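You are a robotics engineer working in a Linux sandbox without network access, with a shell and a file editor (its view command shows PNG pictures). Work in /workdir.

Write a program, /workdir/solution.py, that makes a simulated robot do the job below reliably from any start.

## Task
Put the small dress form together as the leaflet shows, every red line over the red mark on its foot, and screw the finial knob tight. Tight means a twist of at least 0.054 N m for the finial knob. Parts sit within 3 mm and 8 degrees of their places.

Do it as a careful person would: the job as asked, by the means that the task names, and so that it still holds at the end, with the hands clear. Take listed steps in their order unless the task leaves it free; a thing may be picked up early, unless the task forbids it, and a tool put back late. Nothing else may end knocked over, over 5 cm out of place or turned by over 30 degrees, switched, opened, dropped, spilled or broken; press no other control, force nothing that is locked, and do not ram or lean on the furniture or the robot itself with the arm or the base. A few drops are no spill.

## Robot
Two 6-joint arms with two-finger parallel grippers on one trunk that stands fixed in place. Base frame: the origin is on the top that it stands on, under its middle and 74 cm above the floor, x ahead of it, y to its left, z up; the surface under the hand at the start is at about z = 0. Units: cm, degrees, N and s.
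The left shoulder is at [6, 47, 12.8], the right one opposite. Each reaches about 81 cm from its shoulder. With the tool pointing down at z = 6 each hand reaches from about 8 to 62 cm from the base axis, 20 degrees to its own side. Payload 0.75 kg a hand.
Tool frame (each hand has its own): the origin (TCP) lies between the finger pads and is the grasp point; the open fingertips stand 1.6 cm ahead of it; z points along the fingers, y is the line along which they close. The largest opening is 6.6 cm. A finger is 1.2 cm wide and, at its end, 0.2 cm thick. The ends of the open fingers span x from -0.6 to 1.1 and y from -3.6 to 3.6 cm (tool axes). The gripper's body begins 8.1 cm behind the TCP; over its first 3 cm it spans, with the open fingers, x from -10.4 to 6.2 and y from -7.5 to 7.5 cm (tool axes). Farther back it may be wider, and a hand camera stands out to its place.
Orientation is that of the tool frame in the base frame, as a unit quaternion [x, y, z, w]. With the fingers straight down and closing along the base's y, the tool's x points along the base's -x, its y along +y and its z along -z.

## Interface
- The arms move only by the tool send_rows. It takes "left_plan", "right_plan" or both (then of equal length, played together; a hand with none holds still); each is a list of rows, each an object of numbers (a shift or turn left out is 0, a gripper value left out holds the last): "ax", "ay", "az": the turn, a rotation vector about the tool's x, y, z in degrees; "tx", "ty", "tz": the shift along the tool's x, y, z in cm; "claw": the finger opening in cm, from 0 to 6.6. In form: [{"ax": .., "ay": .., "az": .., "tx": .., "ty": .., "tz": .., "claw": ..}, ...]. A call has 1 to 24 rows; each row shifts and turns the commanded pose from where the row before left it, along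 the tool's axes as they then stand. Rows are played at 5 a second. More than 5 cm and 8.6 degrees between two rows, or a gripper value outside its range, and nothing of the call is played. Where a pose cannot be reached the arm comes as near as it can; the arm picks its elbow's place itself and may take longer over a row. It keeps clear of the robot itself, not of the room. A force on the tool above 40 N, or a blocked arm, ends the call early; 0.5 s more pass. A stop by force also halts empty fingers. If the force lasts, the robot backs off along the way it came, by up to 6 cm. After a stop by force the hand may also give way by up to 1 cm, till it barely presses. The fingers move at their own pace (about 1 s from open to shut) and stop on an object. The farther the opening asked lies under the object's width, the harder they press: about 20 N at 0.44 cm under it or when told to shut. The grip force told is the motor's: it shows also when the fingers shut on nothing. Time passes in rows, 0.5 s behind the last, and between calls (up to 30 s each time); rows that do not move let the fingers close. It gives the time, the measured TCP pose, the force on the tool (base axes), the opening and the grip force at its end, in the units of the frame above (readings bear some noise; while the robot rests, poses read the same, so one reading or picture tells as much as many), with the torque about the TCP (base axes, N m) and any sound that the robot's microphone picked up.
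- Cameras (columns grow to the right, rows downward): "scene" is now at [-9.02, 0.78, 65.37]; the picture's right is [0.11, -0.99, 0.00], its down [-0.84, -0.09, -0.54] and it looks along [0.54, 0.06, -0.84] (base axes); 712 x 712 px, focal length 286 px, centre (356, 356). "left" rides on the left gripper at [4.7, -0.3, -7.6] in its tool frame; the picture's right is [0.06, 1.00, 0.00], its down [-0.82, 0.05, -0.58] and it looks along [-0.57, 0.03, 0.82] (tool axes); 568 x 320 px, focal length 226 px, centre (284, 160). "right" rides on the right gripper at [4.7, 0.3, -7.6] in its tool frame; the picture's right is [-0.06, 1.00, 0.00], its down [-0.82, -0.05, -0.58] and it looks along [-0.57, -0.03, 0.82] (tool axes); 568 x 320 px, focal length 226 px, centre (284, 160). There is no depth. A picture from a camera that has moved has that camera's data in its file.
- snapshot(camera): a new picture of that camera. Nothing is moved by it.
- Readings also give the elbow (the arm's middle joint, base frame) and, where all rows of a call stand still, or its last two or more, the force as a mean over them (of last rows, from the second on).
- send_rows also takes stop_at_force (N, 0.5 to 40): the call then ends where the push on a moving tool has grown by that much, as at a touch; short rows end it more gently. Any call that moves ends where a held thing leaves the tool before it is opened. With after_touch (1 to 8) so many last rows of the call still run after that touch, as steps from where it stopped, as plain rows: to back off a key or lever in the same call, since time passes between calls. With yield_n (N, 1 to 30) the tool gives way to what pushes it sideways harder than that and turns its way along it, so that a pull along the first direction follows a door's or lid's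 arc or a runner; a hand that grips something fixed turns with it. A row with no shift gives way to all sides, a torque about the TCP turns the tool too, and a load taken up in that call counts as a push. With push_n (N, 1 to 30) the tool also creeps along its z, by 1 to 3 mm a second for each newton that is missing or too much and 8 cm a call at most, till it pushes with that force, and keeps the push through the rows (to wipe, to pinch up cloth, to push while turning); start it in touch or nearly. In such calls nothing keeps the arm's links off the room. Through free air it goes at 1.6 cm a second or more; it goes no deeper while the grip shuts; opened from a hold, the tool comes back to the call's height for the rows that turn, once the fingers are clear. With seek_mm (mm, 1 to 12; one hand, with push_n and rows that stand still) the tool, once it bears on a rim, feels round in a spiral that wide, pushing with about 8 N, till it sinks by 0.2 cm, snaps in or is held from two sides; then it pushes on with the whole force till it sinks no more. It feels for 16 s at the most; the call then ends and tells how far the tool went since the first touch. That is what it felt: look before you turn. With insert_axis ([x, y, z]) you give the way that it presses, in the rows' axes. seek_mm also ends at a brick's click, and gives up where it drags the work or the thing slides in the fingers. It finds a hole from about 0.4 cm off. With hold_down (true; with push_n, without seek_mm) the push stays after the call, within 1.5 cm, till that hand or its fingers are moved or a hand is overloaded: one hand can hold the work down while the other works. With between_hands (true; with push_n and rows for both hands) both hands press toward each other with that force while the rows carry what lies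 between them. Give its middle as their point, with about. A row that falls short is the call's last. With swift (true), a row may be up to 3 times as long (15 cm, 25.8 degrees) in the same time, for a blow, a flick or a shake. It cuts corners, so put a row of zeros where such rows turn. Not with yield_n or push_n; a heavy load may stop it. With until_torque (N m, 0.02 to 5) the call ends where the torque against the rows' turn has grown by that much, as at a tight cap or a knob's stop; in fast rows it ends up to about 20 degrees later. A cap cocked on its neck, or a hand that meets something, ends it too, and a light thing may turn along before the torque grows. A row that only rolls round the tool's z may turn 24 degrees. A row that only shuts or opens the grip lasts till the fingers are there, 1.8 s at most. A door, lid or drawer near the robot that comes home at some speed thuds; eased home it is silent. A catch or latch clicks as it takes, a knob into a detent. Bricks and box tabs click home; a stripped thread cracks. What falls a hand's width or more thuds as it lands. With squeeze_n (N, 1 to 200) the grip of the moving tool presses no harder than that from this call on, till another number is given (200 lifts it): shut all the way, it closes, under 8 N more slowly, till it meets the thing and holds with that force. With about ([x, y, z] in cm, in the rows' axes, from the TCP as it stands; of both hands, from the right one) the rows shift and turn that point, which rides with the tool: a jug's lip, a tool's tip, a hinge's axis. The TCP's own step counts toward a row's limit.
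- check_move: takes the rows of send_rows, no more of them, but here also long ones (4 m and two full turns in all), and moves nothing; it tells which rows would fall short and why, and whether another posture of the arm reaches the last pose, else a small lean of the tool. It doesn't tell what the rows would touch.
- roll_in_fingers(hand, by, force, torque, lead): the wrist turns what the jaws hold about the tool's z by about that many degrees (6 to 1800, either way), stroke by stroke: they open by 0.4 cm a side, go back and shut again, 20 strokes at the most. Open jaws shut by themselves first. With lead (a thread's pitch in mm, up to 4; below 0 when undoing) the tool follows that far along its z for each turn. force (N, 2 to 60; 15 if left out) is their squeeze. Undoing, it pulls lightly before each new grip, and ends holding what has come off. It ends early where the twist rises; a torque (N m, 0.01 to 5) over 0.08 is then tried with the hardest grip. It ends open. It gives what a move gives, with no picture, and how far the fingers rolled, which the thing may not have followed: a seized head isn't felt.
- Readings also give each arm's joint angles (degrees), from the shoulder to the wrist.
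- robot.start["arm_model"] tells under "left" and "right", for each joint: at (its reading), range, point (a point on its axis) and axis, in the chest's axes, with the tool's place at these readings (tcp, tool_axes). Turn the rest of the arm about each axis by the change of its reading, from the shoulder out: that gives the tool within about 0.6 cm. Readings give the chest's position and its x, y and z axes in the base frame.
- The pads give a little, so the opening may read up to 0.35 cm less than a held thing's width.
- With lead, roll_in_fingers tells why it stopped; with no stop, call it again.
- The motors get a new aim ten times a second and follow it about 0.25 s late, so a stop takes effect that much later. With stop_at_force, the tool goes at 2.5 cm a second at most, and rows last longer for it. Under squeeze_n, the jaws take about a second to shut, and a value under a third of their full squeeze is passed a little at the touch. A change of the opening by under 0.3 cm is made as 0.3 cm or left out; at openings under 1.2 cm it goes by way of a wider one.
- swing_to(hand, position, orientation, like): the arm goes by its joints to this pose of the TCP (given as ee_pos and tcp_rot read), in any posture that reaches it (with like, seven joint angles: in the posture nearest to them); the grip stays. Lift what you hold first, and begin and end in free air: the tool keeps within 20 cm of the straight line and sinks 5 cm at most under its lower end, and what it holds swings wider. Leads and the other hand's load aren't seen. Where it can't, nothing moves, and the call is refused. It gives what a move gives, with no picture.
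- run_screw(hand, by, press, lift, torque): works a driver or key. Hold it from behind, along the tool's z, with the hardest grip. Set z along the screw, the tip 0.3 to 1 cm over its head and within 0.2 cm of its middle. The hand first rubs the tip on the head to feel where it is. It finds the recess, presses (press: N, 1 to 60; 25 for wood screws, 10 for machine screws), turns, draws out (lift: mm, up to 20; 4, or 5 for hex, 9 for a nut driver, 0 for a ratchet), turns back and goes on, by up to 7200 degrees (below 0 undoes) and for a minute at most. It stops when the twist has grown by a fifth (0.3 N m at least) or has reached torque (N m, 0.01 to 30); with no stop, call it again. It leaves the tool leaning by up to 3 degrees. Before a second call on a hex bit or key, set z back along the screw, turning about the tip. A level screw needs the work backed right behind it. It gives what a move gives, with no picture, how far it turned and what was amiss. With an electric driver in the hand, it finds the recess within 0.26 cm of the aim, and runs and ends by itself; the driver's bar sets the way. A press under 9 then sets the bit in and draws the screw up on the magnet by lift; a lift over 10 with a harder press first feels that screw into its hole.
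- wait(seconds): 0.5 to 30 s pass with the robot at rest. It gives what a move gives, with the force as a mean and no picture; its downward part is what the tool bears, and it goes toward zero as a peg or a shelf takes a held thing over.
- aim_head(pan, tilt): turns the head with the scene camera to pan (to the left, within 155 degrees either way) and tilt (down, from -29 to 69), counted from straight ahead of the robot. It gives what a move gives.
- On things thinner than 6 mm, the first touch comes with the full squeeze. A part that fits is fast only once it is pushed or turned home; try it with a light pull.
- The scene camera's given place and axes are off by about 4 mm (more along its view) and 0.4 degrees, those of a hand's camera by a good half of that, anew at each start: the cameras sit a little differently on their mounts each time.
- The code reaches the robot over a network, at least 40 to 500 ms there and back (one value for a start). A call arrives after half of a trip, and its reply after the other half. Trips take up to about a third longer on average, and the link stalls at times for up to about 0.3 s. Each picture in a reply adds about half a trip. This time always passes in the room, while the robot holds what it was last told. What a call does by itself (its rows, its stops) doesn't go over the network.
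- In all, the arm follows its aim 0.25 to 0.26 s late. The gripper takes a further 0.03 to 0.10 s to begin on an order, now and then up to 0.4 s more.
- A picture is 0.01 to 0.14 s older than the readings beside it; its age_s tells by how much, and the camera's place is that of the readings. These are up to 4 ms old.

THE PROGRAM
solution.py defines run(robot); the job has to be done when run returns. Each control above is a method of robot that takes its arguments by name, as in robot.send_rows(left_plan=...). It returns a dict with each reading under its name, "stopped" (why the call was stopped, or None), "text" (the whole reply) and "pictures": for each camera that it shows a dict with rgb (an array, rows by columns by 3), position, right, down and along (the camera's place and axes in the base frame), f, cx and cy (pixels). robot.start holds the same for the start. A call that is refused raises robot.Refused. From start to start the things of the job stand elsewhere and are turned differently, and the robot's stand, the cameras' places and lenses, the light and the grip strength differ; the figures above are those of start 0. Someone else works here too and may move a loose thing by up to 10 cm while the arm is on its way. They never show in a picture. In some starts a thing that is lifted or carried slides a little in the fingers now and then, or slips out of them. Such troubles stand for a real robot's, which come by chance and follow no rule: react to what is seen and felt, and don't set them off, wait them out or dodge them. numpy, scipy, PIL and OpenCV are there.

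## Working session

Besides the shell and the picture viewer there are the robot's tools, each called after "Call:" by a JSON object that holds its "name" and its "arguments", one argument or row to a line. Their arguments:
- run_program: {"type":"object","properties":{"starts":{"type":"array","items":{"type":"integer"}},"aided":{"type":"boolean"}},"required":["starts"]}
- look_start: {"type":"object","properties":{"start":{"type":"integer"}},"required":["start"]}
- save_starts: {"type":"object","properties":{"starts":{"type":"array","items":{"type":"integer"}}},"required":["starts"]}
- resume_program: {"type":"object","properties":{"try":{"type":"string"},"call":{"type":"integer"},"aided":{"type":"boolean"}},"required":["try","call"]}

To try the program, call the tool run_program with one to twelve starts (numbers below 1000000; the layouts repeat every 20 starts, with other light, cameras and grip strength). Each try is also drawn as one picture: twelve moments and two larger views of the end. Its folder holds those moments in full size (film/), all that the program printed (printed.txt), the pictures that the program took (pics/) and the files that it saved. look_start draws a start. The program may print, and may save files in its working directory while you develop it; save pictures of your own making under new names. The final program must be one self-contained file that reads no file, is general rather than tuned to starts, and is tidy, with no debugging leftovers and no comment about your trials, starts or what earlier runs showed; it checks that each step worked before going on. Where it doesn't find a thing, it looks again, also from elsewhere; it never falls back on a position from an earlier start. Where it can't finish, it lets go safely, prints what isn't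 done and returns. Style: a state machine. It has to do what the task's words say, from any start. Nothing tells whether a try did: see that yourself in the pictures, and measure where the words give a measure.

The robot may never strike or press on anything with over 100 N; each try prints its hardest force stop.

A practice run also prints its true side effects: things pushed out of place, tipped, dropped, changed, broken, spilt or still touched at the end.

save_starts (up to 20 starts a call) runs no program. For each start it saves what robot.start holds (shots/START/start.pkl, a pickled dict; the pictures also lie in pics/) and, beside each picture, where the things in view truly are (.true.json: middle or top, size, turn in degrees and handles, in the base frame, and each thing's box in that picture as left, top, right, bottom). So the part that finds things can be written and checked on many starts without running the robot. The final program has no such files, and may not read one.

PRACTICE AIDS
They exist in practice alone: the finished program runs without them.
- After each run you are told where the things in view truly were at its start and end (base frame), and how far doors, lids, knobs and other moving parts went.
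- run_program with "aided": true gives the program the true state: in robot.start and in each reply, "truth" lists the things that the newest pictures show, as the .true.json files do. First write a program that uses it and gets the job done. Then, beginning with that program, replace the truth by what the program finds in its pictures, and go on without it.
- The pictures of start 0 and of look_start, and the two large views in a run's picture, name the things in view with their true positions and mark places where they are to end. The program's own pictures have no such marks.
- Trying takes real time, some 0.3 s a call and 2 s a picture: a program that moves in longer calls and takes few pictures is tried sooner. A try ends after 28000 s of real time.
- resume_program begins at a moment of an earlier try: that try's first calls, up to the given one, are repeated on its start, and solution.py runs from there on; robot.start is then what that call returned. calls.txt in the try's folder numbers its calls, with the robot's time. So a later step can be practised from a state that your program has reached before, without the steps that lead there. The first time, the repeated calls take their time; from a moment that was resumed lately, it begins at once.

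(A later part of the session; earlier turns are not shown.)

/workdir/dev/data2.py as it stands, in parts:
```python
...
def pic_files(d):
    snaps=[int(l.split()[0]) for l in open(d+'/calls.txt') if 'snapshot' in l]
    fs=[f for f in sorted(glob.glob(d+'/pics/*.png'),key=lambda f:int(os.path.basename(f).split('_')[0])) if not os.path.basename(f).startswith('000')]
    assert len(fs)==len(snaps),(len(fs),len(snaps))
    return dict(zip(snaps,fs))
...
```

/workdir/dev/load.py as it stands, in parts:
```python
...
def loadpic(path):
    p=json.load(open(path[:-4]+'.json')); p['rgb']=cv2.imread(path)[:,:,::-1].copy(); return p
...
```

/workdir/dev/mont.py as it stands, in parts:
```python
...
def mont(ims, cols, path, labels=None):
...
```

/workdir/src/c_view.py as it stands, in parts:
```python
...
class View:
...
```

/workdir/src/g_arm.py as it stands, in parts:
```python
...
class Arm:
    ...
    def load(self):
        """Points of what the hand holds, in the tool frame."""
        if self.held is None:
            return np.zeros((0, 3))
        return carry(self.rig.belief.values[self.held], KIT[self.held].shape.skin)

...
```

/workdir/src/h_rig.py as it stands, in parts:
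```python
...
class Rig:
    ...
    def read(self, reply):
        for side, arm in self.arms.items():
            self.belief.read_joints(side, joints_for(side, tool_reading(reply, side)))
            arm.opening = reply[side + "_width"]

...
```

```bash
cd /workdir; cat src/m_job.py
```

```text
# ----------------------------------------------------------------------------
# The job
# ----------------------------------------------------------------------------

ON_BOARD = spread((0.3, 0.3, 0.02), (0.2, 0.2, 4))
SEATED = spread((0.03, 0.03, 0.02), (0.2, 0.2, 2.5))
SLID = spread((0.15, 0.03, 0.15), (1.0, 4.0, 2.0))
PEG_PLAY = 3.9  # degrees by which a part can turn on its peg, either way
TWIST = 0.13  # N m beyond free running: 0.054 is asked, and the reading includes the wrist's friction
THREAD_LEAD = 0.1
STROKE = 160  # the wrist turns the knob from minus this angle to plus it
LIGHT_SQUEEZE = 8  # N; the fingers then slip round the knob before its thread is strained
SECTIONS = ("hip", "waist", "bust", "shoulder")


class State(Enum):
    WAKE, SURVEY, CHOOSE, REACH, GRASP, SLIDE, SET_DOWN, READ_SOCKET, ALIGN, INSERT, RELEASE, SCREW, \
        TIGHTEN, STRAIGHTEN, INSPECT, RECOVER, LEAVE, DONE = range(18)


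class Job:
    def __init__(self, robot):
        self.rig = Rig(robot)
        self.belief = self.rig.belief
        self.builder = self.site = self.move = None
        self.free_twists = []

    def run(self):
        state = State.WAKE
        while state is not State.DONE:
            state = self.step(state)

    def step(self, state):
        try:
            return getattr(self, state.name.lower())()
        except Trouble as trouble:
            print(f"{state.name}: {trouble}")
            return State.RECOVER

    # Helpers

    def go(self, arm, goal, speed=3.5):
        """Goes over the loose parts, and down only once they are seen where they were."""
        rig = self.rig
        if norm((tool_at(arm.side, goal) - tool_at(arm.side, arm.joints))[:2, 3]) > 5:
            over = rig.raised(arm, goal)
            for stop in (rig.raised(arm, arm.joints), over):
                if abs(stop - arm.joints).max() > 0.5:
                    arm.travel(stop, speed)
            if over is goal:
                return
            self.watch()
        arm.travel(goal, speed)

    def watch(self):
        pass

    def park(self, arm):
        if abs(arm.joints - PARKED[arm.side]).max() > 3:
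            self.go(arm, PARKED[arm.side])
        if arm.opening < FULL_OPENING - 0.3:
            arm.claw(FULL_OPENING)

    def holding(self, target):
        """The tool's pose at which the held part is at target."""
        return target @ inverse(self.belief.values[self.move.name])

    def astray(self, name):
        """A part's step from its seat, in its carrier's frame."""
        part = KIT[name]
        return offset(self.belief.place(name, part.carrier), shift(z=part.seat))

    def jostled(self, degrees=1):
        """Allows for the form's having shifted within its play."""
        self.belief.loosen("foot", spread((0.03, 0.03, 0), (0, 0, 0.5)))
        for name in self.rig.built[1:]:
            self.belief.loosen(name, spread((0.015, 0.015, 0), (0, 0, degrees)))

    def look_at_joint(self, arm):
        """Measures the moved part and the top of the form; tells whether both were seen."""
        rig, view = self.rig, self.rig.look(arm.side)
        seen = [rig.measure(view, name, 0.4) for name in (self.move.name, *rig.built[:-3:-1])]
        return seen[0] and any(seen[1:])

    def let_go(self, parent, place, doubt):
        arm, name = self.move.arm, self.move.name
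        arm.claw(self.move.pinch.width + FINGER_ROOM)
        arm.held = None
        self.belief.reset(name, place, doubt, parent)
        arm.straight(arm.tool @ shift(z=-BACK_OFF))

    # States

    def choose(self):
        rig = self.rig
        if rig.built == ORDER:
            return State.INSPECT
        if not rig.built:
            if self.site is None:
                self.builder, self.site = choose_site(rig)
            for name in ORDER[1:]:
                if crowds(rig, name, self.site[None, :3, 3])[0]:
                    self.move = plan_move(rig, name, self.builder, self.site, clear_only=True)
                    return State.REACH
            away = offset(self.belief.place("foot"), self.site)
            if norm(away[:3]) > 1.2 or norm(away[3:]) > 20:
                self.move = plan_slide(rig, self.builder, self.site)
                return State.REACH
            rig.built.append("foot")
        self.move = plan_move(rig, ORDER[len(rig.built)], self.builder, self.site)
        return State.REACH

    def reach(self):
        rig, arm, name = self.rig, self.move.arm, self.move.name
        self.park(rig.other(arm))
        arm.claw(self.move.pinch.width + FINGER_ROOM)
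        self.go(arm, arm.joints_to(self.belief.place(name) @ self.move.grip @ shift(z=-BACK_OFF)))
        self.belief.loosen(name, spread((0.1, 0.1, 0), (0, 0, 1)))
        if not rig.measure(rig.look(arm.side), name):
            rig.found.discard(name)
            raise Trouble(f"the {name} is not where it was")
        return State.GRASP

    def grasp(self):
        rig, belief, move = self.rig, self.belief, self.move
        arm, name = move.arm, move.name
        near = belief.place(name) @ move.grip @ shift(z=-1.4)
        arm.straight(near)
        arm.settle(near, (0.15, 0.3, 1.5))
        if not rig.measure(rig.look(arm.side), name, 0.4):
            rig.found.discard(name)
            raise Trouble(f"the {name} is not between the fingers")
        tool = belief.place(name) @ move.grip
        arm.straight(tool)
        arm.settle(tool, (0.1, 0.1, 1.0), tries=4)
        arm.claw(0)
        belief.attach(name, arm.side)
        arm.held = name
        if abs(arm.opening - move.pinch.width) > 0.4:
            raise Trouble(f"the fingers did not shut on the {name}")
        belief.loosen(name, spread((0.03, 0.15, 0.03), (1, 0.5, 2)))
        held = belief.values[name]
        centred = shift(y=-carry(held, UP * move.pinch.height)[1]) @ held
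        belief.insist(name, arm.side, centred, spread((9, 0.04, 9), 90))
        if name == "foot":
            return State.SLIDE
        arm.straight(shift(z=3) @ arm.tool)
        if not rig.measure(rig.look(arm.side), name, 0.4):
            raise Trouble(f"the {name} has not come up with the hand")
        if not move.fits:
            return State.SET_DOWN
        if name == "neck":
            return State.READ_SOCKET
        self.relabel(inverse(seat_of(rig, name)) @ move.target)
        return State.ALIGN

    def relabel(self, variant):
        """Turns the held part's frame so that it goes on its seat as it would have as that variant."""
        self.belief.values[self.move.name] = self.belief.values[self.move.name] @ turn(2, -yaw_of(variant))

    def set_down(self):
        rig, arm, name, target = self.rig, self.move.arm, self.move.name, self.move.target
        self.go(arm, arm.joints_to(self.holding(shift(z=2) @ target)), 2.5)
        self.belief.loosen(name, SLID)
        if not rig.measure(rig.look(arm.side), name, 0.4):
            raise Trouble(f"the {name} has slid in the fingers")
        near = self.holding(shift(z=0.6) @ target)
        arm.straight(near)
        arm.settle(near, (0.3, 0.12, 1.5))
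        arm.straight(self.holding(shift(z=-0.05) @ target), learn=False)
        return self.leave_on_board()

    def slide(self):
        arm = self.move.arm
        goal = self.holding(shift(z=0.15) @ self.move.target)
        arm.straight(goal, 0.8, learn=False)
        arm.straight(shift(*-arm.miss(goal)[:2]) @ goal, 0.8, learn=False)
        arm.drive([arm.joints], learn=False)
        return self.leave_on_board()

    def leave_on_board(self):
        rig, arm, name, target = self.rig, self.move.arm, self.move.name, self.move.target
        place = self.belief.place(name)
        place[2, 3] = target[2, 3]
        if tilt_of(target) < 1:
            place = levelled(place)
        self.let_go("board", inverse(self.belief.place("board")) @ place, ON_BOARD)
        if not rig.measure(rig.look(arm.side), name):
            rig.found.discard(name)
            return State.SURVEY
        return State.CHOOSE

    def read_socket(self):
        """Shows the neck's underside to the other hand's camera, for the turn of its socket."""
        rig, belief, arm = self.rig, self.belief, self.move.arm
        eye = rig.other(arm)
        for x, y, z, tilt in itertools.product((26, 34), (0, 8), (24, 30), (55, 45)):
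            spot = np.array([x, y * np.sign(SHOULDERS[arm.side][1]), z])
            facing = bearing(SHOULDERS[eye.side] - spot)
            joints = arm.joints_to(shift(*spot) @ pointing(facing, tilt) @ shift(*-FINGERTIP))
            if joint_margin(joints) < 2 or rig.clearance(arm, joints) < TRAVEL_MARGIN:
                continue
            viewpoint = rig.viewpoint(eye, spot, (0, 8, 16), (15, 17), lambda azimuth:
                                      abs(wrap(azimuth - facing - 180)) / 20, joints)
            if viewpoint is not None:
                break
        else:
            raise Trouble("the neck cannot be shown to the other hand")
        self.go(arm, joints, 2.5)
        self.go(eye, viewpoint)
        belief.loosen("neck", SLID)
        rig.measure(rig.look(arm.side), "neck", 0.4)
        view = rig.look(eye.side)
        held, shape = belief.values["neck"], KIT["neck"].shape
        expected, covariance = belief.expect("neck", view.camera)
        covariance += np.pad(36 * np.outer(expected[:3, 2], expected[:3, 2]), (3, 0))
        fits = [view.fit(shape, expected @ turn(2, angle), covariance) for angle in range(0, 90, 10)]
        fit = max(fits, key=lambda fit: fit.share(CREASE) if fit else 0)
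        if fit is None or fit.share(CREASE) < 0.5:
            raise Trouble("the neck's socket cannot be made out")
        belief.values["neck"] = held @ turn(2, yaw_of(inverse(expected) @ fit.pose))
        belief.loosen("neck", spread(0, (0, 0, 10)))
        rig.take_in(view, "neck", fit)
        seat = seat_of(rig, "neck")
        sight = unit((seat[:3, 3] - SHOULDERS[eye.side]) * (1, 1, 0))

        def cost(variant):
            tool = self.holding(seat @ variant)
            return 4 / max(joint_margin(arm.joints_to(tool)), 0.1) - abs(tool[:3, 1] @ sight)

        self.relabel(min((turn(2, 90 * k) for k in range(4)), key=cost))
        self.park(eye)
        return State.ALIGN

    def hover(self, gap):
        name = self.move.name
        return self.holding(seat_of(self.rig, name) @ shift(z=KIT[name].sink + gap))

    def align(self):
        rig, belief, arm, name = self.rig, self.belief, self.move.arm, self.move.name
        part, eye = KIT[name], rig.other(arm)
        tool = self.hover(0.5)
        joint = carry(seat_of(rig, name), UP * (part.sink + part.mouth))
        closing, past_finger = bearing(tool[:3, 1]), 40 * (self.move.pinch.sides == ROUND)
        viewpoint = rig.viewpoint(eye, joint, (14, 24, 34), (16, 19, 22), lambda azimuth:
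                                  abs(abs(wrap(azimuth - closing, 180)) - past_finger) / 40, arm.joints_to(tool))
        if viewpoint is None:
            raise Trouble("the other hand finds no view of the form")
        self.go(arm, arm.joints_to(self.hover(HOVER + part.mouth)), 2.5)
        self.go(eye, viewpoint)
        belief.loosen(name, SLID)
        self.look_at_joint(arm)
        if not self.look_at_joint(eye):
            raise Trouble(f"the {name} and the form are not seen as expected")
        arm.straight(self.hover(0.5))
        mouth = carry(belief.values[name], UP * part.mouth)
        for _ in range(4):
            arm.settle(self.hover(0.35), (0.07, 0.2, 0.9), mouth, tries=4)
            self.look_at_joint(arm)
            self.look_at_joint(eye)
            mouth = carry(belief.values[name], UP * part.mouth)
            miss = arm.miss(self.hover(0.35), mouth)
            if norm(miss[:2]) < 0.09 and abs(miss[2]) < 0.3 and norm(miss[3:]) < 1.3:
                break
        return State.INSERT

    def insert(self):
        arm, name = self.move.arm, self.move.name
        part, eye = KIT[name], self.rig.other(arm)
        mouth = carry(self.belief.values[name], UP * part.mouth)
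        for depth in (0.35, 0.7, part.sink - 0.05):
            arm.straight(self.hover(-depth), 0.4, learn=False)
            if arm.miss(self.hover(-depth), mouth)[2] > 0.25:
                break
        self.belief.loosen(name, SLID)
        self.jostled()
        self.look_at_joint(eye)
        if self.astray(name)[2] > part.sink - (0.2 if name == "knob" else 0.5):
            arm.straight(self.hover(0.6), learn=False)
            return State.ALIGN
        return State.SCREW if name == "knob" else State.RELEASE

    def release(self):
        rig, arm, name = self.rig, self.move.arm, self.move.name
        part = KIT[name]
        self.let_go(part.carrier, shift(z=part.seat), SEATED + spread((0, 0, 0.3), 1))
        self.jostled()
        self.look_at_joint(arm)
        seen = self.look_at_joint(rig.other(arm))
        astray = self.astray(name)
        if not seen or abs(astray[:3]).max() > 0.15 or abs(astray[3:5]).max() > 2:
            raise Trouble(f"the {name} is not seated")
        self.belief.insist(name, part.carrier, shift(z=part.seat), SEATED)
        rig.built.append(name)
        return State.CHOOSE

    def take_round(self, name, height, angle, squeeze):
        """Takes a part of the form from above, with the wrist's axis on the form's."""
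        arm, eye = self.builder, self.rig.other(self.builder)
        arm.roll(angle, 23)
        self.look_at_joint(eye)
        self.look_at_joint(arm)
        tips = UP * FINGERTIP[2]
        tool = shift(*carry(self.belief.place(name), UP * height)) @ pointing(bearing(arm.tool[:3, 1]) - 90, 0)
        tool = tool @ shift(*-tips)
        if norm(arm.miss(tool, tips)[:3]) > 1:
            arm.straight(tool)
        arm.settle(tool, (0.1, 0.15, 1.2), tips, tries=4)
        arm.claw(0, squeeze)

    def take_knob(self, angle, squeeze):
        arm, pinch = self.builder, KIT["knob"].pinches[0]
        self.take_round("knob", pinch.height - pinch.depth + 0.05, angle, squeeze)
        if abs(arm.opening - pinch.width) > 0.25:
            raise Trouble("the fingers did not shut on the knob")

    def free_knob(self):
        arm = self.builder
        arm.claw(KIT["knob"].pinches[0].width + FINGER_ROOM)
        self.belief.loosen("knob", spread((0.01, 0.01, 0.03), (0.3, 0.3, 0)))
        self.jostled(2)

    def extra_twist(self):
        """By how much the wrist's twist at rest is over that of the running knob."""
        arm = self.builder
        return np.mean([arm.roll(arm.command[5], 1) for _ in range(4)]) - np.mean(self.free_twists or [0.03])

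    def screw(self):
        """One stroke of running the knob down its stud."""
        arm, belief = self.builder, self.belief
        if arm.held:
            belief.reset("knob", shift(z=belief.place("knob", "neck")[2, 3]), spread((0.03, 0.03, 0.08), 1), "neck")
            arm.held = None
            arm.roll(min(arm.joints[5] + 60, STROKE), 10)
        else:
            self.take_knob(-STROKE, LIGHT_SQUEEZE)
            while arm.command[5] < STROKE - 1:
                near = self.astray("knob")[2] < 0.2
                step = min(40 if near else 107, STROKE - arm.command[5])
                twist = arm.roll(arm.command[5] + step, 8 if near else 18)
                belief.values["knob"] = shift(z=-THREAD_LEAD * step / 360) @ belief.values["knob"]
                if twist > np.mean(self.free_twists or [0.03]) + 0.04 and self.extra_twist() > 0.04:
                    return State.TIGHTEN
                self.free_twists.append(twist)
        self.free_knob()
        return State.SCREW

    def tighten(self):
        arm = self.builder
        for squeeze in (18, 24, 30):
            self.free_knob()
            self.take_knob(min(arm.command[5], STROKE - 48), squeeze)
            for _ in range(12):
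                twist = arm.roll(arm.command[5] + 4, 1)
                if twist > TWIST and self.extra_twist() > TWIST:
                    self.free_knob()
                    self.rig.built.append("knob")
                    return State.INSPECT
        return State.SCREW

    def twisted(self, name):
        """By how many degrees a part of the form is turned from the foot's mark."""
        return wrap(yaw_of(self.belief.place(name, "foot")), 360 / KIT[name].symmetry)

    def look_over(self, arm):
        """Measures the form from the foot up; gives the parts that were seen."""
        view = self.rig.look(arm.side)
        return {name for name in self.rig.built if self.rig.measure(view, name, 0.4)}

    def inspect(self):
        rig, eye = self.rig, self.rig.other(self.builder)
        front = bearing(self.belief.place("foot")[:3, 1])
        viewpoint = rig.viewpoint(eye, carry(self.belief.place("waist"), UP), (24, 34, 14), (23, 26, 20),
                                  lambda azimuth: abs(wrap(azimuth - front, 180)) / 40)
        if viewpoint is None:
            raise Trouble("the other hand finds no view of the form")
        eye.travel(viewpoint)
        self.jostled(2)
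        if not self.look_over(eye) >= set(SECTIONS):
            raise Trouble("the form is not seen as expected")
        if max(abs(self.twisted(name)) for name in ("hem cage", *SECTIONS)) > PEG_PLAY + 1:
            return State.STRAIGHTEN
        return State.LEAVE

    def straighten(self):
        """Turns the shoulders to and fro, so that each section below is drawn over the foot's mark."""
        arm, eye, belief = self.builder, self.rig.other(self.builder), self.belief
        arm.claw(FULL_OPENING)
        across = bearing(arm.tool[:3, 1]) - bearing(belief.place("shoulder")[:3, 1])
        self.take_round("shoulder", 0.6, 15 + wrap(arm.joints[5] + across - 15, 180), 12)
        if abs(arm.opening - 4.8) > 0.4:
            raise Trouble("the fingers did not shut on the shoulders")
        for k, name in enumerate(SECTIONS[1:], 2):
            for _ in range(3):
                wanted = -self.twisted(name)
                if abs(wanted) < 1.5:
                    break
                steps = {upper: np.sign(wanted) * PEG_PLAY - self.astray(upper)[5] for upper in SECTIONS[k:]}
                steps[name] = wanted
                arm.roll(arm.command[5] - sum(steps.values()), 3)
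                for upper, step in steps.items():
                    belief.values[upper] = belief.values[upper] @ turn(2, step)
                self.jostled(3)
                self.look_over(eye)
        arm.claw(FULL_OPENING)
        arm.straight(shift(z=5.5) @ arm.tool)
        return State.INSPECT

    def leave(self):
        if self.builder:
            self.builder.straight(shift(z=3) @ self.builder.tool)
        for arm in self.rig.arms.values():
            self.park(arm)
        return State.DONE
```

```bash
cd /workdir; cat dev/trace.py dev/x3.py dev/x6.py dev/data2.py dev/replay.py dev/load.py dev/ov.py dev/mont.py; ls runs
```

```text
# ---- development tracing (not part of the final program) ----
import pickle as _pickle, time as _time, os as _os
np.set_printoptions(precision=2, suppress=True, linewidth=200)
_COL=[(0,255,0),(255,255,0),(0,255,255),(255,0,255),(255,255,255)]
def _short(n): return {'dress form foot':'foot','turned column':'column','finial knob':'knob','dress form work board':'board','dress form leaflet':'leaflet','hem cage':'hem cage'}.get(n,n.split()[0])
class _T: n=0; log=[]; truth={}; clock=0; last=None
_call0=Rig.call
def _call(self,control,**kw):
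    _T.n+=1
    r=_call0(self,control,**kw)
    _T.last=r
    if 'clock' in r: _T.clock=r['clock']
    for t in r.get('truth',[]) or []: _T.truth[_short(t['name'])]=t
    _T.log.append((control,kw,{k:v for k,v in r.items() if k!='pictures'}))
    txt=r.get('text','')
    if r.get('stopped') or control in('roll_in_fingers',) or 'sound' in r or 'short' in txt: print(f'  [{_T.n}] {control} ->',r.get('stopped'),'|',' '.join(l for l in txt.split('\n') if not l.startswith(('left_','right_','chest','head','clock')))[:500])
    return r
Rig.call=_call
def say(*a): print(f'[{_T.n} {_T.clock:.0f}s]',*a,flush=True)
_snap0=Rig.snapshot
def _snap(self,camera):
    v=_snap0(self,camera); v.n=_T.n; v.drawn=[]; return v
Rig.snapshot=_snap
def _overlay(view,name,fit):
    _os.makedirs('ov',exist_ok=True)
    view.drawn.append(fit); H,W=view.rgb.shape[:2]
    uv=np.vstack([view.project(f.marks.points) for f in view.drawn]); c=(uv.min(0)+uv.max(0))/2; r=max((uv.max(0)-uv.min(0)).max()/2+12,45)
    z=440/(2*r); M=np.array([[z,0,220-z*c[0]],[0,z,220-z*c[1]]])
    im=cv2.warpAffine((255*np.clip(view.rgb/230,0,1)**.7).astype(np.uint8),M,(440,440),flags=cv2.INTER_CUBIC)
    for f in view.drawn:
        for p,k,s in zip(view.project(f.marks.points)*z+M[:,2],f.marks.kinds,f.support):
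            cv2.circle(im,(int(round(p[0])),int(round(p[1]))),1,_COL[k] if s>.3 else (255,0,0),-1)
    if not view.camera.startswith('scene'): im=np.ascontiguousarray(im[::-1,::-1])
    cv2.putText(im,f'{view.n} {view.camera[0]} {name} {fit.share():.2f}',(4,16),0,.55,(255,255,0),1,cv2.LINE_AA)
    cv2.imwrite(f'ov/{view.n:04d}.jpg',im[:,:,::-1])
_match0=Rig.match
def _match(self,view,name):
    before=self.belief.place(name,view.camera); fit=_match0(self,view,name)
    if fit is None: print(f'  [{view.n}] {view.camera[0]} {name} not in view'); return fit
    cam=self.belief.place(view.camera)
    print(f'  [{view.n}] {view.camera[0]} {name} n={len(fit.support)} share={fit.share():.2f} moved={offset(cam@fit.pose,cam@before)}')
    _overlay(view,name,fit); return fit
Rig.match=_match
_drive0=Arm.drive
def _drive(self,path,*a,**k):
    _drive0(self,path,*a,**k)
    if TRACE_MOVES: print(f'  [{_T.n}] {self.side[0]} drive {len(path)} dq={self.joints-path[-1]} miss={offset(tool_at(self.side,self.joints),tool_at(self.side,path[-1]))[:3]} F={_T.last[self.side+"_contact_force"]}')
Arm.drive=_drive
TRACE_MOVES=False
def true_pose(t):
    return shift(t['centre'][0],t['centre'][1],t['foot_top_z'][0])@turn(2,t['yaw'])
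def dump_log(robot): _pickle.dump(_T.log,open('log.pkl','wb'))
def _wrap_states():
    for st in State:
        nm=st.name.lower()
        if hasattr(Job,nm):
            def f(self,_f=getattr(Job,nm),_n=st.name):
                t0=_time.process_time(); r=_f(self); m=self.move; extra=''
                if _n=='CHOOSE' and r is State.REACH: extra=f'{m.name} {m.arm.side} fits={m.fits} from {self.belief.place(m.name)[:2,3]} tilt {tilt_of(self.belief.place(m.name)):.0f} to {m.target[:2,3]} tilt {tilt_of(m.target):.0f} hand tilt {180-tilt_of(self.belief.place(m.name)@m.grip):.0f}/{180-tilt_of(m.target@m.grip):.0f}'
                if _n in('ALIGN','INSERT','RELEASE'): extra=f'{m.name} astray {self.astray(m.name)} sd {np.sqrt(np.diag(self.belief.expect(m.name,KIT[m.name].carrier)[1]))} F={_T.last.get(m.arm.side+"_contact_force")}'+(f' true {_T.truth[m.name]["centre"]} yaw {_T.truth[m.name]["yaw"]} tilt {_T.truth[m.name]["tilt"]}' if m.name in _T.truth else '')
                if _n in('SCREW','TIGHTEN','INSPECT','STRAIGHTEN'): extra=f'gap {self.astray("knob")[2]:.2f} free {np.mean(self.free_twists or [0]):.3f} twisted {np.array([self.twisted(n) for n in ORDER[2:7]]).round(1)} true {[int(wrap(_T.truth[n]["yaw"]-_T.truth["foot"]["yaw"],360/min(KIT[n].symmetry,4 if n!="knob" else 1))) for n in ORDER[1:] if n in _T.truth and "foot" in _T.truth]}'
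                if _n=='GRASP': extra=f'{m.name} w={m.arm.opening} inhand {offset(self.belief.values[m.name],inverse(m.grip))[:3]}'
                say(_n,'->',r.name,extra,f'cpu {_time.process_time()-t0:.1f}'); return r
            setattr(Job,nm,f)
_wrap_states()
_extra0=Job.extra_twist
def _extra(self):
    t=_extra0(self); say(f'  extra twist {t:.3f} at {self.builder.joints[5]:.0f} w={self.builder.opening}'); return t
Job.extra_twist=_extra
def _pack(job,state):
    rig=job.rig; d={}
    def conv(v):
        if isinstance(v,Arm): return ('arm',v.side)
        if isinstance(v,Move): return ('move',{k:conv(x) for k,x in v.__dict__.items()})
        if isinstance(v,Pinch): return ('pinch',[(n,i) for n in KIT for i,p in enumerate(KIT[n].pinches) if p is v][0])
        if isinstance(v,State): return ('state',v.name)
        return ('raw',v)
    return dict(state=state.name,belief=rig.belief.__dict__,arms={s:{k:v for k,v in a.__dict__.items() if k!='rig'} for s,a in rig.arms.items()},
        rig={k:v for k,v in rig.__dict__.items() if k not in('robot','belief','arms')},job={k:conv(v) for k,v in job.__dict__.items() if k not in('rig','belief')},n=_T.n,truth=_T.truth)
def checkpoint(job,state):
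    _os.makedirs('ck',exist_ok=True); _pickle.dump(_pack(job,state),open(f'ck/{_T.n:04d}_{state.name}.pkl','wb'))
def restore(robot,path):
    d=_pickle.load(open(path,'rb')); class_=type('R',(),{}); fake=class_(); fake.start=_pickle.load(open('/workdir/shots/0/start.pkl','rb'))
    job=Job(fake); rig=job.rig; rig.robot=robot; rig.belief.__dict__.update(d['belief']); rig.__dict__.update(d['rig'])
    for s,a in d['arms'].items(): rig.arms[s].__dict__.update(a)
    def conv(t):
        k,v=t
        if k=='arm': return rig.arms[v]
        if k=='move': return Move(**{a:conv(x) for a,x in v.items()})
        if k=='pinch': return KIT[v[0]].pinches[v[1]]
        if k=='state': return State[v]
        return v
    for k,t in d['job'].items(): setattr(job,k,conv(t))
    _T.n=d['n']; _T.truth=d['truth']; _T.last=robot.start
    return job,State[d['state']]
MAX_CALLS=900
def _drive_states(job,state):
    n0=_T.n
    while state is not State.DONE and _T.n<n0+MAX_CALLS:
        checkpoint(job,state)
        state=job.step(state)
def setup(self,robot):
    rig=self.rig; B=rig.belief; tr={_short(t['name']):t for t in robot.start['truth']}
    t=tr['leaflet']; B.reset('leaflet',shift(t['centre'][0]-9.65,t['centre'][1])@turn(2,t['yaw']),spread(1,1))
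    Tb=true_pose(tr['board']); B.reset('board',Tb,spread((.3,.3,.01),(.05,.05,2)))
    for n in ORDER: B.reset(n,inverse(Tb)@true_pose(tr[n]),spread((.4,.4,.03),(.3,.3,3)),'board'); rig.found.add(n)
def _wake(self):
    rig=self.rig; setup(self,rig.robot)
    for side,arm in rig.arms.items():
        arm.take_command(); say('fingers',rig.measure_fingers(side)); rig.look(side)
    for side,arm in rig.arms.items(): arm.travel(PARKED[side]); rig.look(side)
    return State.CHOOSE
Job.wake=_wake
def _watch(self):
    B=self.belief; self.rig.call('snapshot',camera='scene')
    for n in ORDER:
        if n in self.rig.built or B.parents[n]!='board' or n not in _T.truth: continue
        T=true_pose(_T.truth[n])
        if norm(T[:2,3]-B.place(n)[:2,3])>2 and _T.truth[n]['tilt']<3:
            say('MOVED',n); B.reset(n,inverse(B.place('board'))@T,spread((.4,.4,.03),(.3,.3,3)),'board'); self.moved=True; raise Trouble('moved')
Job.watch=_watch
def _recover(self):
    if getattr(self,'moved',False) and not any(a.held for a in self.rig.arms.values()): self.moved=False; return State.CHOOSE
    return State.DONE
Job.recover=_recover
Job.survey=lambda self: State.DONE
RESUME=None
def run(robot):
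    job,state=restore(robot,RESUME) if RESUME else (Job(robot),State.WAKE)
    try: _drive_states(job,state)
    except Exception:
        import traceback; traceback.print_exc(file=__import__('sys').stdout)
    say('built',job.rig.built); dump_log(robot)
def run(robot):
    job=Job(robot); rig=job.rig; B=rig.belief; rec=[]
    _pickle.dump(robot.start,open('start.pkl','wb'))
    def keep(v,tag): rec.append(dict(n=v.n,tag=tag,camera=v.camera,cam=B.place(v.camera) if v.camera in B.values else v.told,board=B.place('board'),covered=np.packbits(v.covered),joints=dict(B.joints),truth=dict(_T.truth),belief=_pickle.dumps(B.__dict__)))
    try:
        for t in robot.start['truth']: _T.truth[_short(t['name'])]=t
        t=_T.truth['leaflet']; B.reset('leaflet',shift(t['centre'][0]-9.65,t['centre'][1])@turn(2,t['yaw']),spread(1,1))
        Tb=true_pose(_T.truth['board']); B.reset('board',Tb,spread((.3,.3,.01),(.05,.05,2)))
        for side,arm in rig.arms.items():
            arm.take_command(); rig.measure_fingers(side) or say('no fingers'); keep(rig.look(side),'start')
        for side,arm in rig.arms.items(): arm.travel(PARKED[side]); keep(rig.look(side),'parked')
        keep(rig.snapshot('scene'),'scene')
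        for side,arm in rig.arms.items():
            names=[n for n in ORDER if n in _T.truth and (_T.truth[n]['centre'][1]>0)==(side=='left')]
            for n in sorted(names,key=lambda n:-abs(_T.truth[n]['centre'][1])):
                vp=rig.viewpoint(arm,np.array(_T.truth[n]['centre']),(45,55,65),(24,27,30))
                if vp is None or arm.lowest(vp)<9.5: vp=rig.viewpoint(arm,np.array(_T.truth[n]['centre']),(55,65),(28,31))
                if vp is None: say('no view',n); continue
                arm.travel(vp); keep(rig.look(side),n); None
            keep(rig.snapshot('scene'),'scene2')
            arm.travel(PARKED[side])
    except Exception:
        import traceback; traceback.print_exc(file=__import__('sys').stdout)
    _pickle.dump((rec,rig.gains),open('views.pkl','wb')); dump_log(robot)
exec(open('/workdir/dev/load.py').read())
def pic_files(d):
    snaps=[int(l.split()[0]) for l in open(d+'/calls.txt') if 'snapshot' in l]
    fs=[f for f in sorted(glob.glob(d+'/pics/*.png'),key=lambda f:int(os.path.basename(f).split('_')[0])) if not os.path.basename(f).startswith('000')]
    assert len(fs)==len(snaps),(len(fs),len(snaps))
    return dict(zip(snaps,fs))
def load_views(run):
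    d=glob.glob(f'/workdir/runs/{run}')[0]; rec,pl=pickle.load(open(d+'/views.pkl','rb')); out=[]; fs=pic_files(d)
    for r in rec:
        p=loadpic(fs[r['n']]); v=View(p,r['gains']); v.raw=p['rgb']; v.covered=np.unpackbits(r['covered'])[:320*568].reshape(320,568); v.cam=r['cam']; v.name=r['name']; v.run=run; v.n=r['n']; v.places=pl; out.append(v)
    return out
# usage: replay.py RUN [solution file] [outdir]: feeds the recorded replies of a whole run to a program
import sys,os,pickle,json,glob,cv2,numpy as np
run=glob.glob('/workdir/runs/'+sys.argv[1])[0]; sol=sys.argv[2] if len(sys.argv)>2 else run+'/solution.py'; out=sys.argv[3] if len(sys.argv)>3 else '/tmp/rp'
os.makedirs(out,exist_ok=True); os.chdir(out)
def _lp(path):
    p=json.load(open(path[:-4]+'.json')); p['rgb']=cv2.imread(path)[:,:,::-1].copy(); return p
_log=pickle.load(open(run+'/log.pkl','rb'))
_fs=[f for f in sorted(glob.glob(run+'/pics/*.png'),key=lambda f:int(os.path.basename(f).split('_')[0])) if not os.path.basename(f).startswith('000')]
class Replay:
    class Refused(Exception): pass
    def __init__(s):
        s.i=s.k=0; s.off=False
        if os.path.exists(run+'/start.pkl'): s.start=pickle.load(open(run+'/start.pkl','rb'))
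        else:
            n=run.split('start')[-1]; s.start=pickle.load(open(f'/workdir/shots/{n}/start.pkl','rb')); j=json.load(open(f'/workdir/shots/{n}/pics/000_scene.true.json')); s.start['truth']=j if isinstance(j,list) else j['things']
    def __getattr__(s,name):
        def f(**kw):
            if s.i>=len(_log): raise SystemExit('end of the record')
            c,k,r=_log[s.i]; s.i+=1
            if c!=name: raise SystemExit(f'call {s.i}: {name} instead of {c}')
            if not s.off and str(k)!=str(kw): s.off=True; print('*** arguments differ from call',s.i)
            r=dict(r)
            if c=='snapshot': r['pictures']={k['camera']:_lp(_fs[s.k])}; s.k+=1
            return r
        return f
_g={'__name__':'sol'}; exec(compile(open(sol).read(),sol,'exec'),_g); _g['run'](Replay())
import glob, json, pickle, os, sys, time
for _f in sorted(glob.glob('/workdir/src/[a-y]_*.py')): exec(compile(open(_f).read(), _f, 'exec'))
sys.path.insert(0,'/workdir/dev')
from mont import mont
np.set_printoptions(precision=2, suppress=True, linewidth=200)
def loadpic(path):
    p=json.load(open(path[:-4]+'.json')); p['rgb']=cv2.imread(path)[:,:,::-1].copy(); return p
COL=[(0,255,0),(255,255,0),(0,255,255),(255,0,255),(255,255,255)]
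def draw(view,marksets,box=None,z=3,flip=True,sup=None):
    H,W=view.rgb.shape[:2]
    if box is None:
        uv=np.vstack([view.project(m.points) for m in marksets]); lo=uv.min(0)-12; hi=uv.max(0)+12
        box=(int(max(lo[0],0)),int(max(lo[1],0)),int(min(hi[0],W)),int(min(hi[1],H)))
    if z>20: z=z/max(box[2]-box[0],box[3]-box[1])
    im=(255*np.clip(view.rgb[box[1]:box[3],box[0]:box[2]]/255.,0,1)**0.7).astype(np.uint8)
    im=cv2.resize(im,None,fx=z,fy=z,interpolation=cv2.INTER_CUBIC)
    for j,m in enumerate(marksets):
        for i,(p,k) in enumerate(zip((view.project(m.points)-box[:2]+.5)*z-.5,m.kinds)):
            c=COL[k] if sup is None or sup[j][i]>0.3 else (255,0,0)
            cv2.circle(im,(int(round(p[0])),int(round(p[1]))),1,c,-1)
    return np.ascontiguousarray(im[::-1,::-1]) if flip else im
def short(n): return {'dress form foot':'foot','turned column':'column','hem cage':'cage','finial knob':'knob','dress form work board':'board','dress form leaflet':'leaflet'}.get(n,n.split()[0])
def truth_of(start):
    tr={}
    for f in sorted(glob.glob(f'/workdir/shots/{start}/pics/*.true.json')):
        j=json.load(open(f))
        for t in (j if isinstance(j,list) else j['things']): tr[short(t['name'])]=t
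    return tr
import sys,glob,cv2,numpy as np
sys.path.insert(0,'/workdir/dev'); from mont import mont
run=glob.glob(f'/workdir/runs/{sys.argv[1]}*')[0]; lo=int(sys.argv[2]); hi=int(sys.argv[3]); cols=int(sys.argv[4]) if len(sys.argv)>4 else 4
fs=[f for f in sorted(glob.glob(run+'/ov/*.jpg')) if lo<=int(f[-8:-4])<=hi]
sz=min(440,1400//cols)
mont([cv2.resize(cv2.imread(f)[:,:,::-1],(sz,sz),interpolation=cv2.INTER_AREA) for f in fs],cols,'/workdir/pics/ov.png'); print(len(fs))
import cv2, numpy as np, pickle, sys
def mont(ims, cols, path, labels=None):
    ims=[im.copy() for im in ims]
    if labels:
        for im,l in zip(ims,labels): cv2.putText(im,str(l),(4,16),0,0.55,(255,255,0),1,cv2.LINE_AA)
    H=max(i.shape[0] for i in ims); W=max(i.shape[1] for i in ims)
    ims=[cv2.copyMakeBorder(i,0,H-i.shape[0],0,W-i.shape[1],cv2.BORDER_CONSTANT) for i in ims]
    while len(ims)%cols: ims.append(np.zeros_like(ims[0]))
    cv2.imwrite(path,np.vstack([np.hstack(ims[i:i+cols]) for i in range(0,len(ims),cols)])[:,:,::-1])
002_start1
003_start0
004_start0
005_start1
006_start19
007_start19
008_start0
009_start0
009_start5
010_start0
010_start19
010_start5
010_start6
011_start0
011_start6
012_start6
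013_start6
014_start6
015_start6
016_start6
017_start22
017_start23
017_start24
017_start28
017_start31
017_start33
017_start34
017_start35
017_start36
017_start39
```

```bash
cd /workdir; cat > dev/v1.py <<'E'
exec(open('/workdir/dev/data2.py').read())
def load_run(run):
    d=glob.glob(f'/workdir/runs/{run}')[0]; rec,gains=pickle.load(open(d+'/views.pkl','rb')); fs=pic_files(d); out=[]
    for r in rec:
        p=loadpic(fs[r['n']]); v=View(p,gains[r['camera'].split()[0]]); v.raw=p['rgb']; H,W=v.covered.shape
        v.covered=np.unpackbits(r['covered'])[:H*W].reshape(H,W); v.camera=r['camera']; v.rec=r; v.tag=r['tag']; v.n=r['n']; v.cam=r['cam']; v.pic=p; out.append(v)
    return out
RUNS=[f'017_start{n}' for n in (22,23,24,28,33,34,35,36,39)]
E
python - <<'E'
exec(open('/workdir/dev/v1.py').read())
ims=[];lab=[]
for r in RUNS[:6]:
    v=[v for v in load_run(r) if v.tag=='scene'][0]; ims.append(cv2.resize(v.raw[130:480,60:660],None,fx=1.3,fy=1.3,interpolation=cv2.INTER_CUBIC)); lab.append(r)
mont(ims,2,'/workdir/pics/a.png',lab)
vs=load_run(RUNS[2]); print([(v.n,v.tag,v.camera) for v in vs])
mont([v.raw[::-1,::-1] for v in vs if 'scene' not in v.tag],3,'/workdir/pics/b.png',[v.tag for v in vs if 'scene' not in v.tag])
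print(vs[-1].rec['truth'])
E
```

```text
[(3, 'start', 'left camera'), (6, 'start', 'right camera'), (8, 'parked', 'left camera'), (10, 'parked', 'right camera'), (11, 'scene', 'scene camera'), (13, 'neck', 'left camera'), (15, 'waist', 'left camera'), (17, 'bust', 'left camera'), (19, 'hem cage', 'left camera'), (21, 'foot', 'left camera'), (22, 'scene2', 'scene camera'), (25, 'shoulder', 'right camera'), (27, 'knob', 'right camera'), (29, 'column', 'right camera'), (31, 'hip', 'right camera'), (32, 'scene2', 'scene camera')]
{'foot': {'name': 'dress form foot', 'centre': [43.9, 2.3, 2.3], 'size': [11.2, 11.2, 2.8], 'yaw': -174.0, 'tilt': 0, 'foot_top_z': [0.9, 3.7]}, 'column': {'name': 'turned column', 'centre': [11.1, -18.6, 1.4], 'size': [3.2, 3.2, 7.8], 'yaw': -107.0, 'tilt': 94, 'foot_top_z': [-0.7, 3.5]}, 'hem cage': {'name': 'hem cage', 'centre': [23.1, 3.8, 3.0], 'size': [9.3, 6.1, 4.2], 'yaw': -32.0, 'tilt': 0, 'foot_top_z': [0.9, 5.1]}, 'hip': {'name': 'hip section', 'centre': [41.4, -11.4, 3.5], 'size': [8.6, 5.5, 5.2], 'yaw': -116.0, 'tilt': 0, 'foot_top_z': [0.9, 6.1]}, 'waist': {'name': 'waist section', 'centre': [45.1, 36.7, 3.2], 'size': [7.9, 5.1, 4.6], 'yaw': -108.0, 'tilt': 0, 'foot_top_z': [0.9, 5.5]}, 'bust': {'name': 'bust section', 'centre': [29.4, 11.6, 3.6], 'size': [7.3, 5.4, 5.4], 'yaw': 81.0, 'tilt': 0, 'foot_top_z': [0.9, 6.3]}, 'shoulder': {'name': 'shoulder section', 'centre': [24.4, -34.1, 3.2], 'size': [8.5, 5.1, 4.6], 'yaw': 158.0, 'tilt': 0, 'foot_top_z': [0.9, 5.5]}, 'neck': {'name': 'neck section', 'centre': [36.1, 36.8, 2.5], 'size': [2.7, 2.7, 3.2], 'yaw': 20.0, 'tilt': 0, 'foot_top_z': [0.9, 4.1]}, 'knob': {'name': 'finial knob', 'centre': [51.8, -24.3, 1.4], 'size': [2.7, 2.7, 2.5], 'yaw': 82.0, 'tilt': 85, 'foot_top_z': [-0.5,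 3.2]}, 'board': {'name': 'dress form work board', 'centre': [33.5, 1.0, 0.5], 'size': [80.0, 32.0, 0.9], 'yaw': -90.0, 'tilt': 0, 'foot_top_z': [0.0, 0.9]}, 'leaflet': {'name': 'dress form leaflet', 'centre': [61.5, 1.0, 13.3], 'size': [42.0, 19.3, 26.5], 'yaw': -90.0, 'tilt': 0, 'foot_top_z': [0.0, 26.5]}}
```

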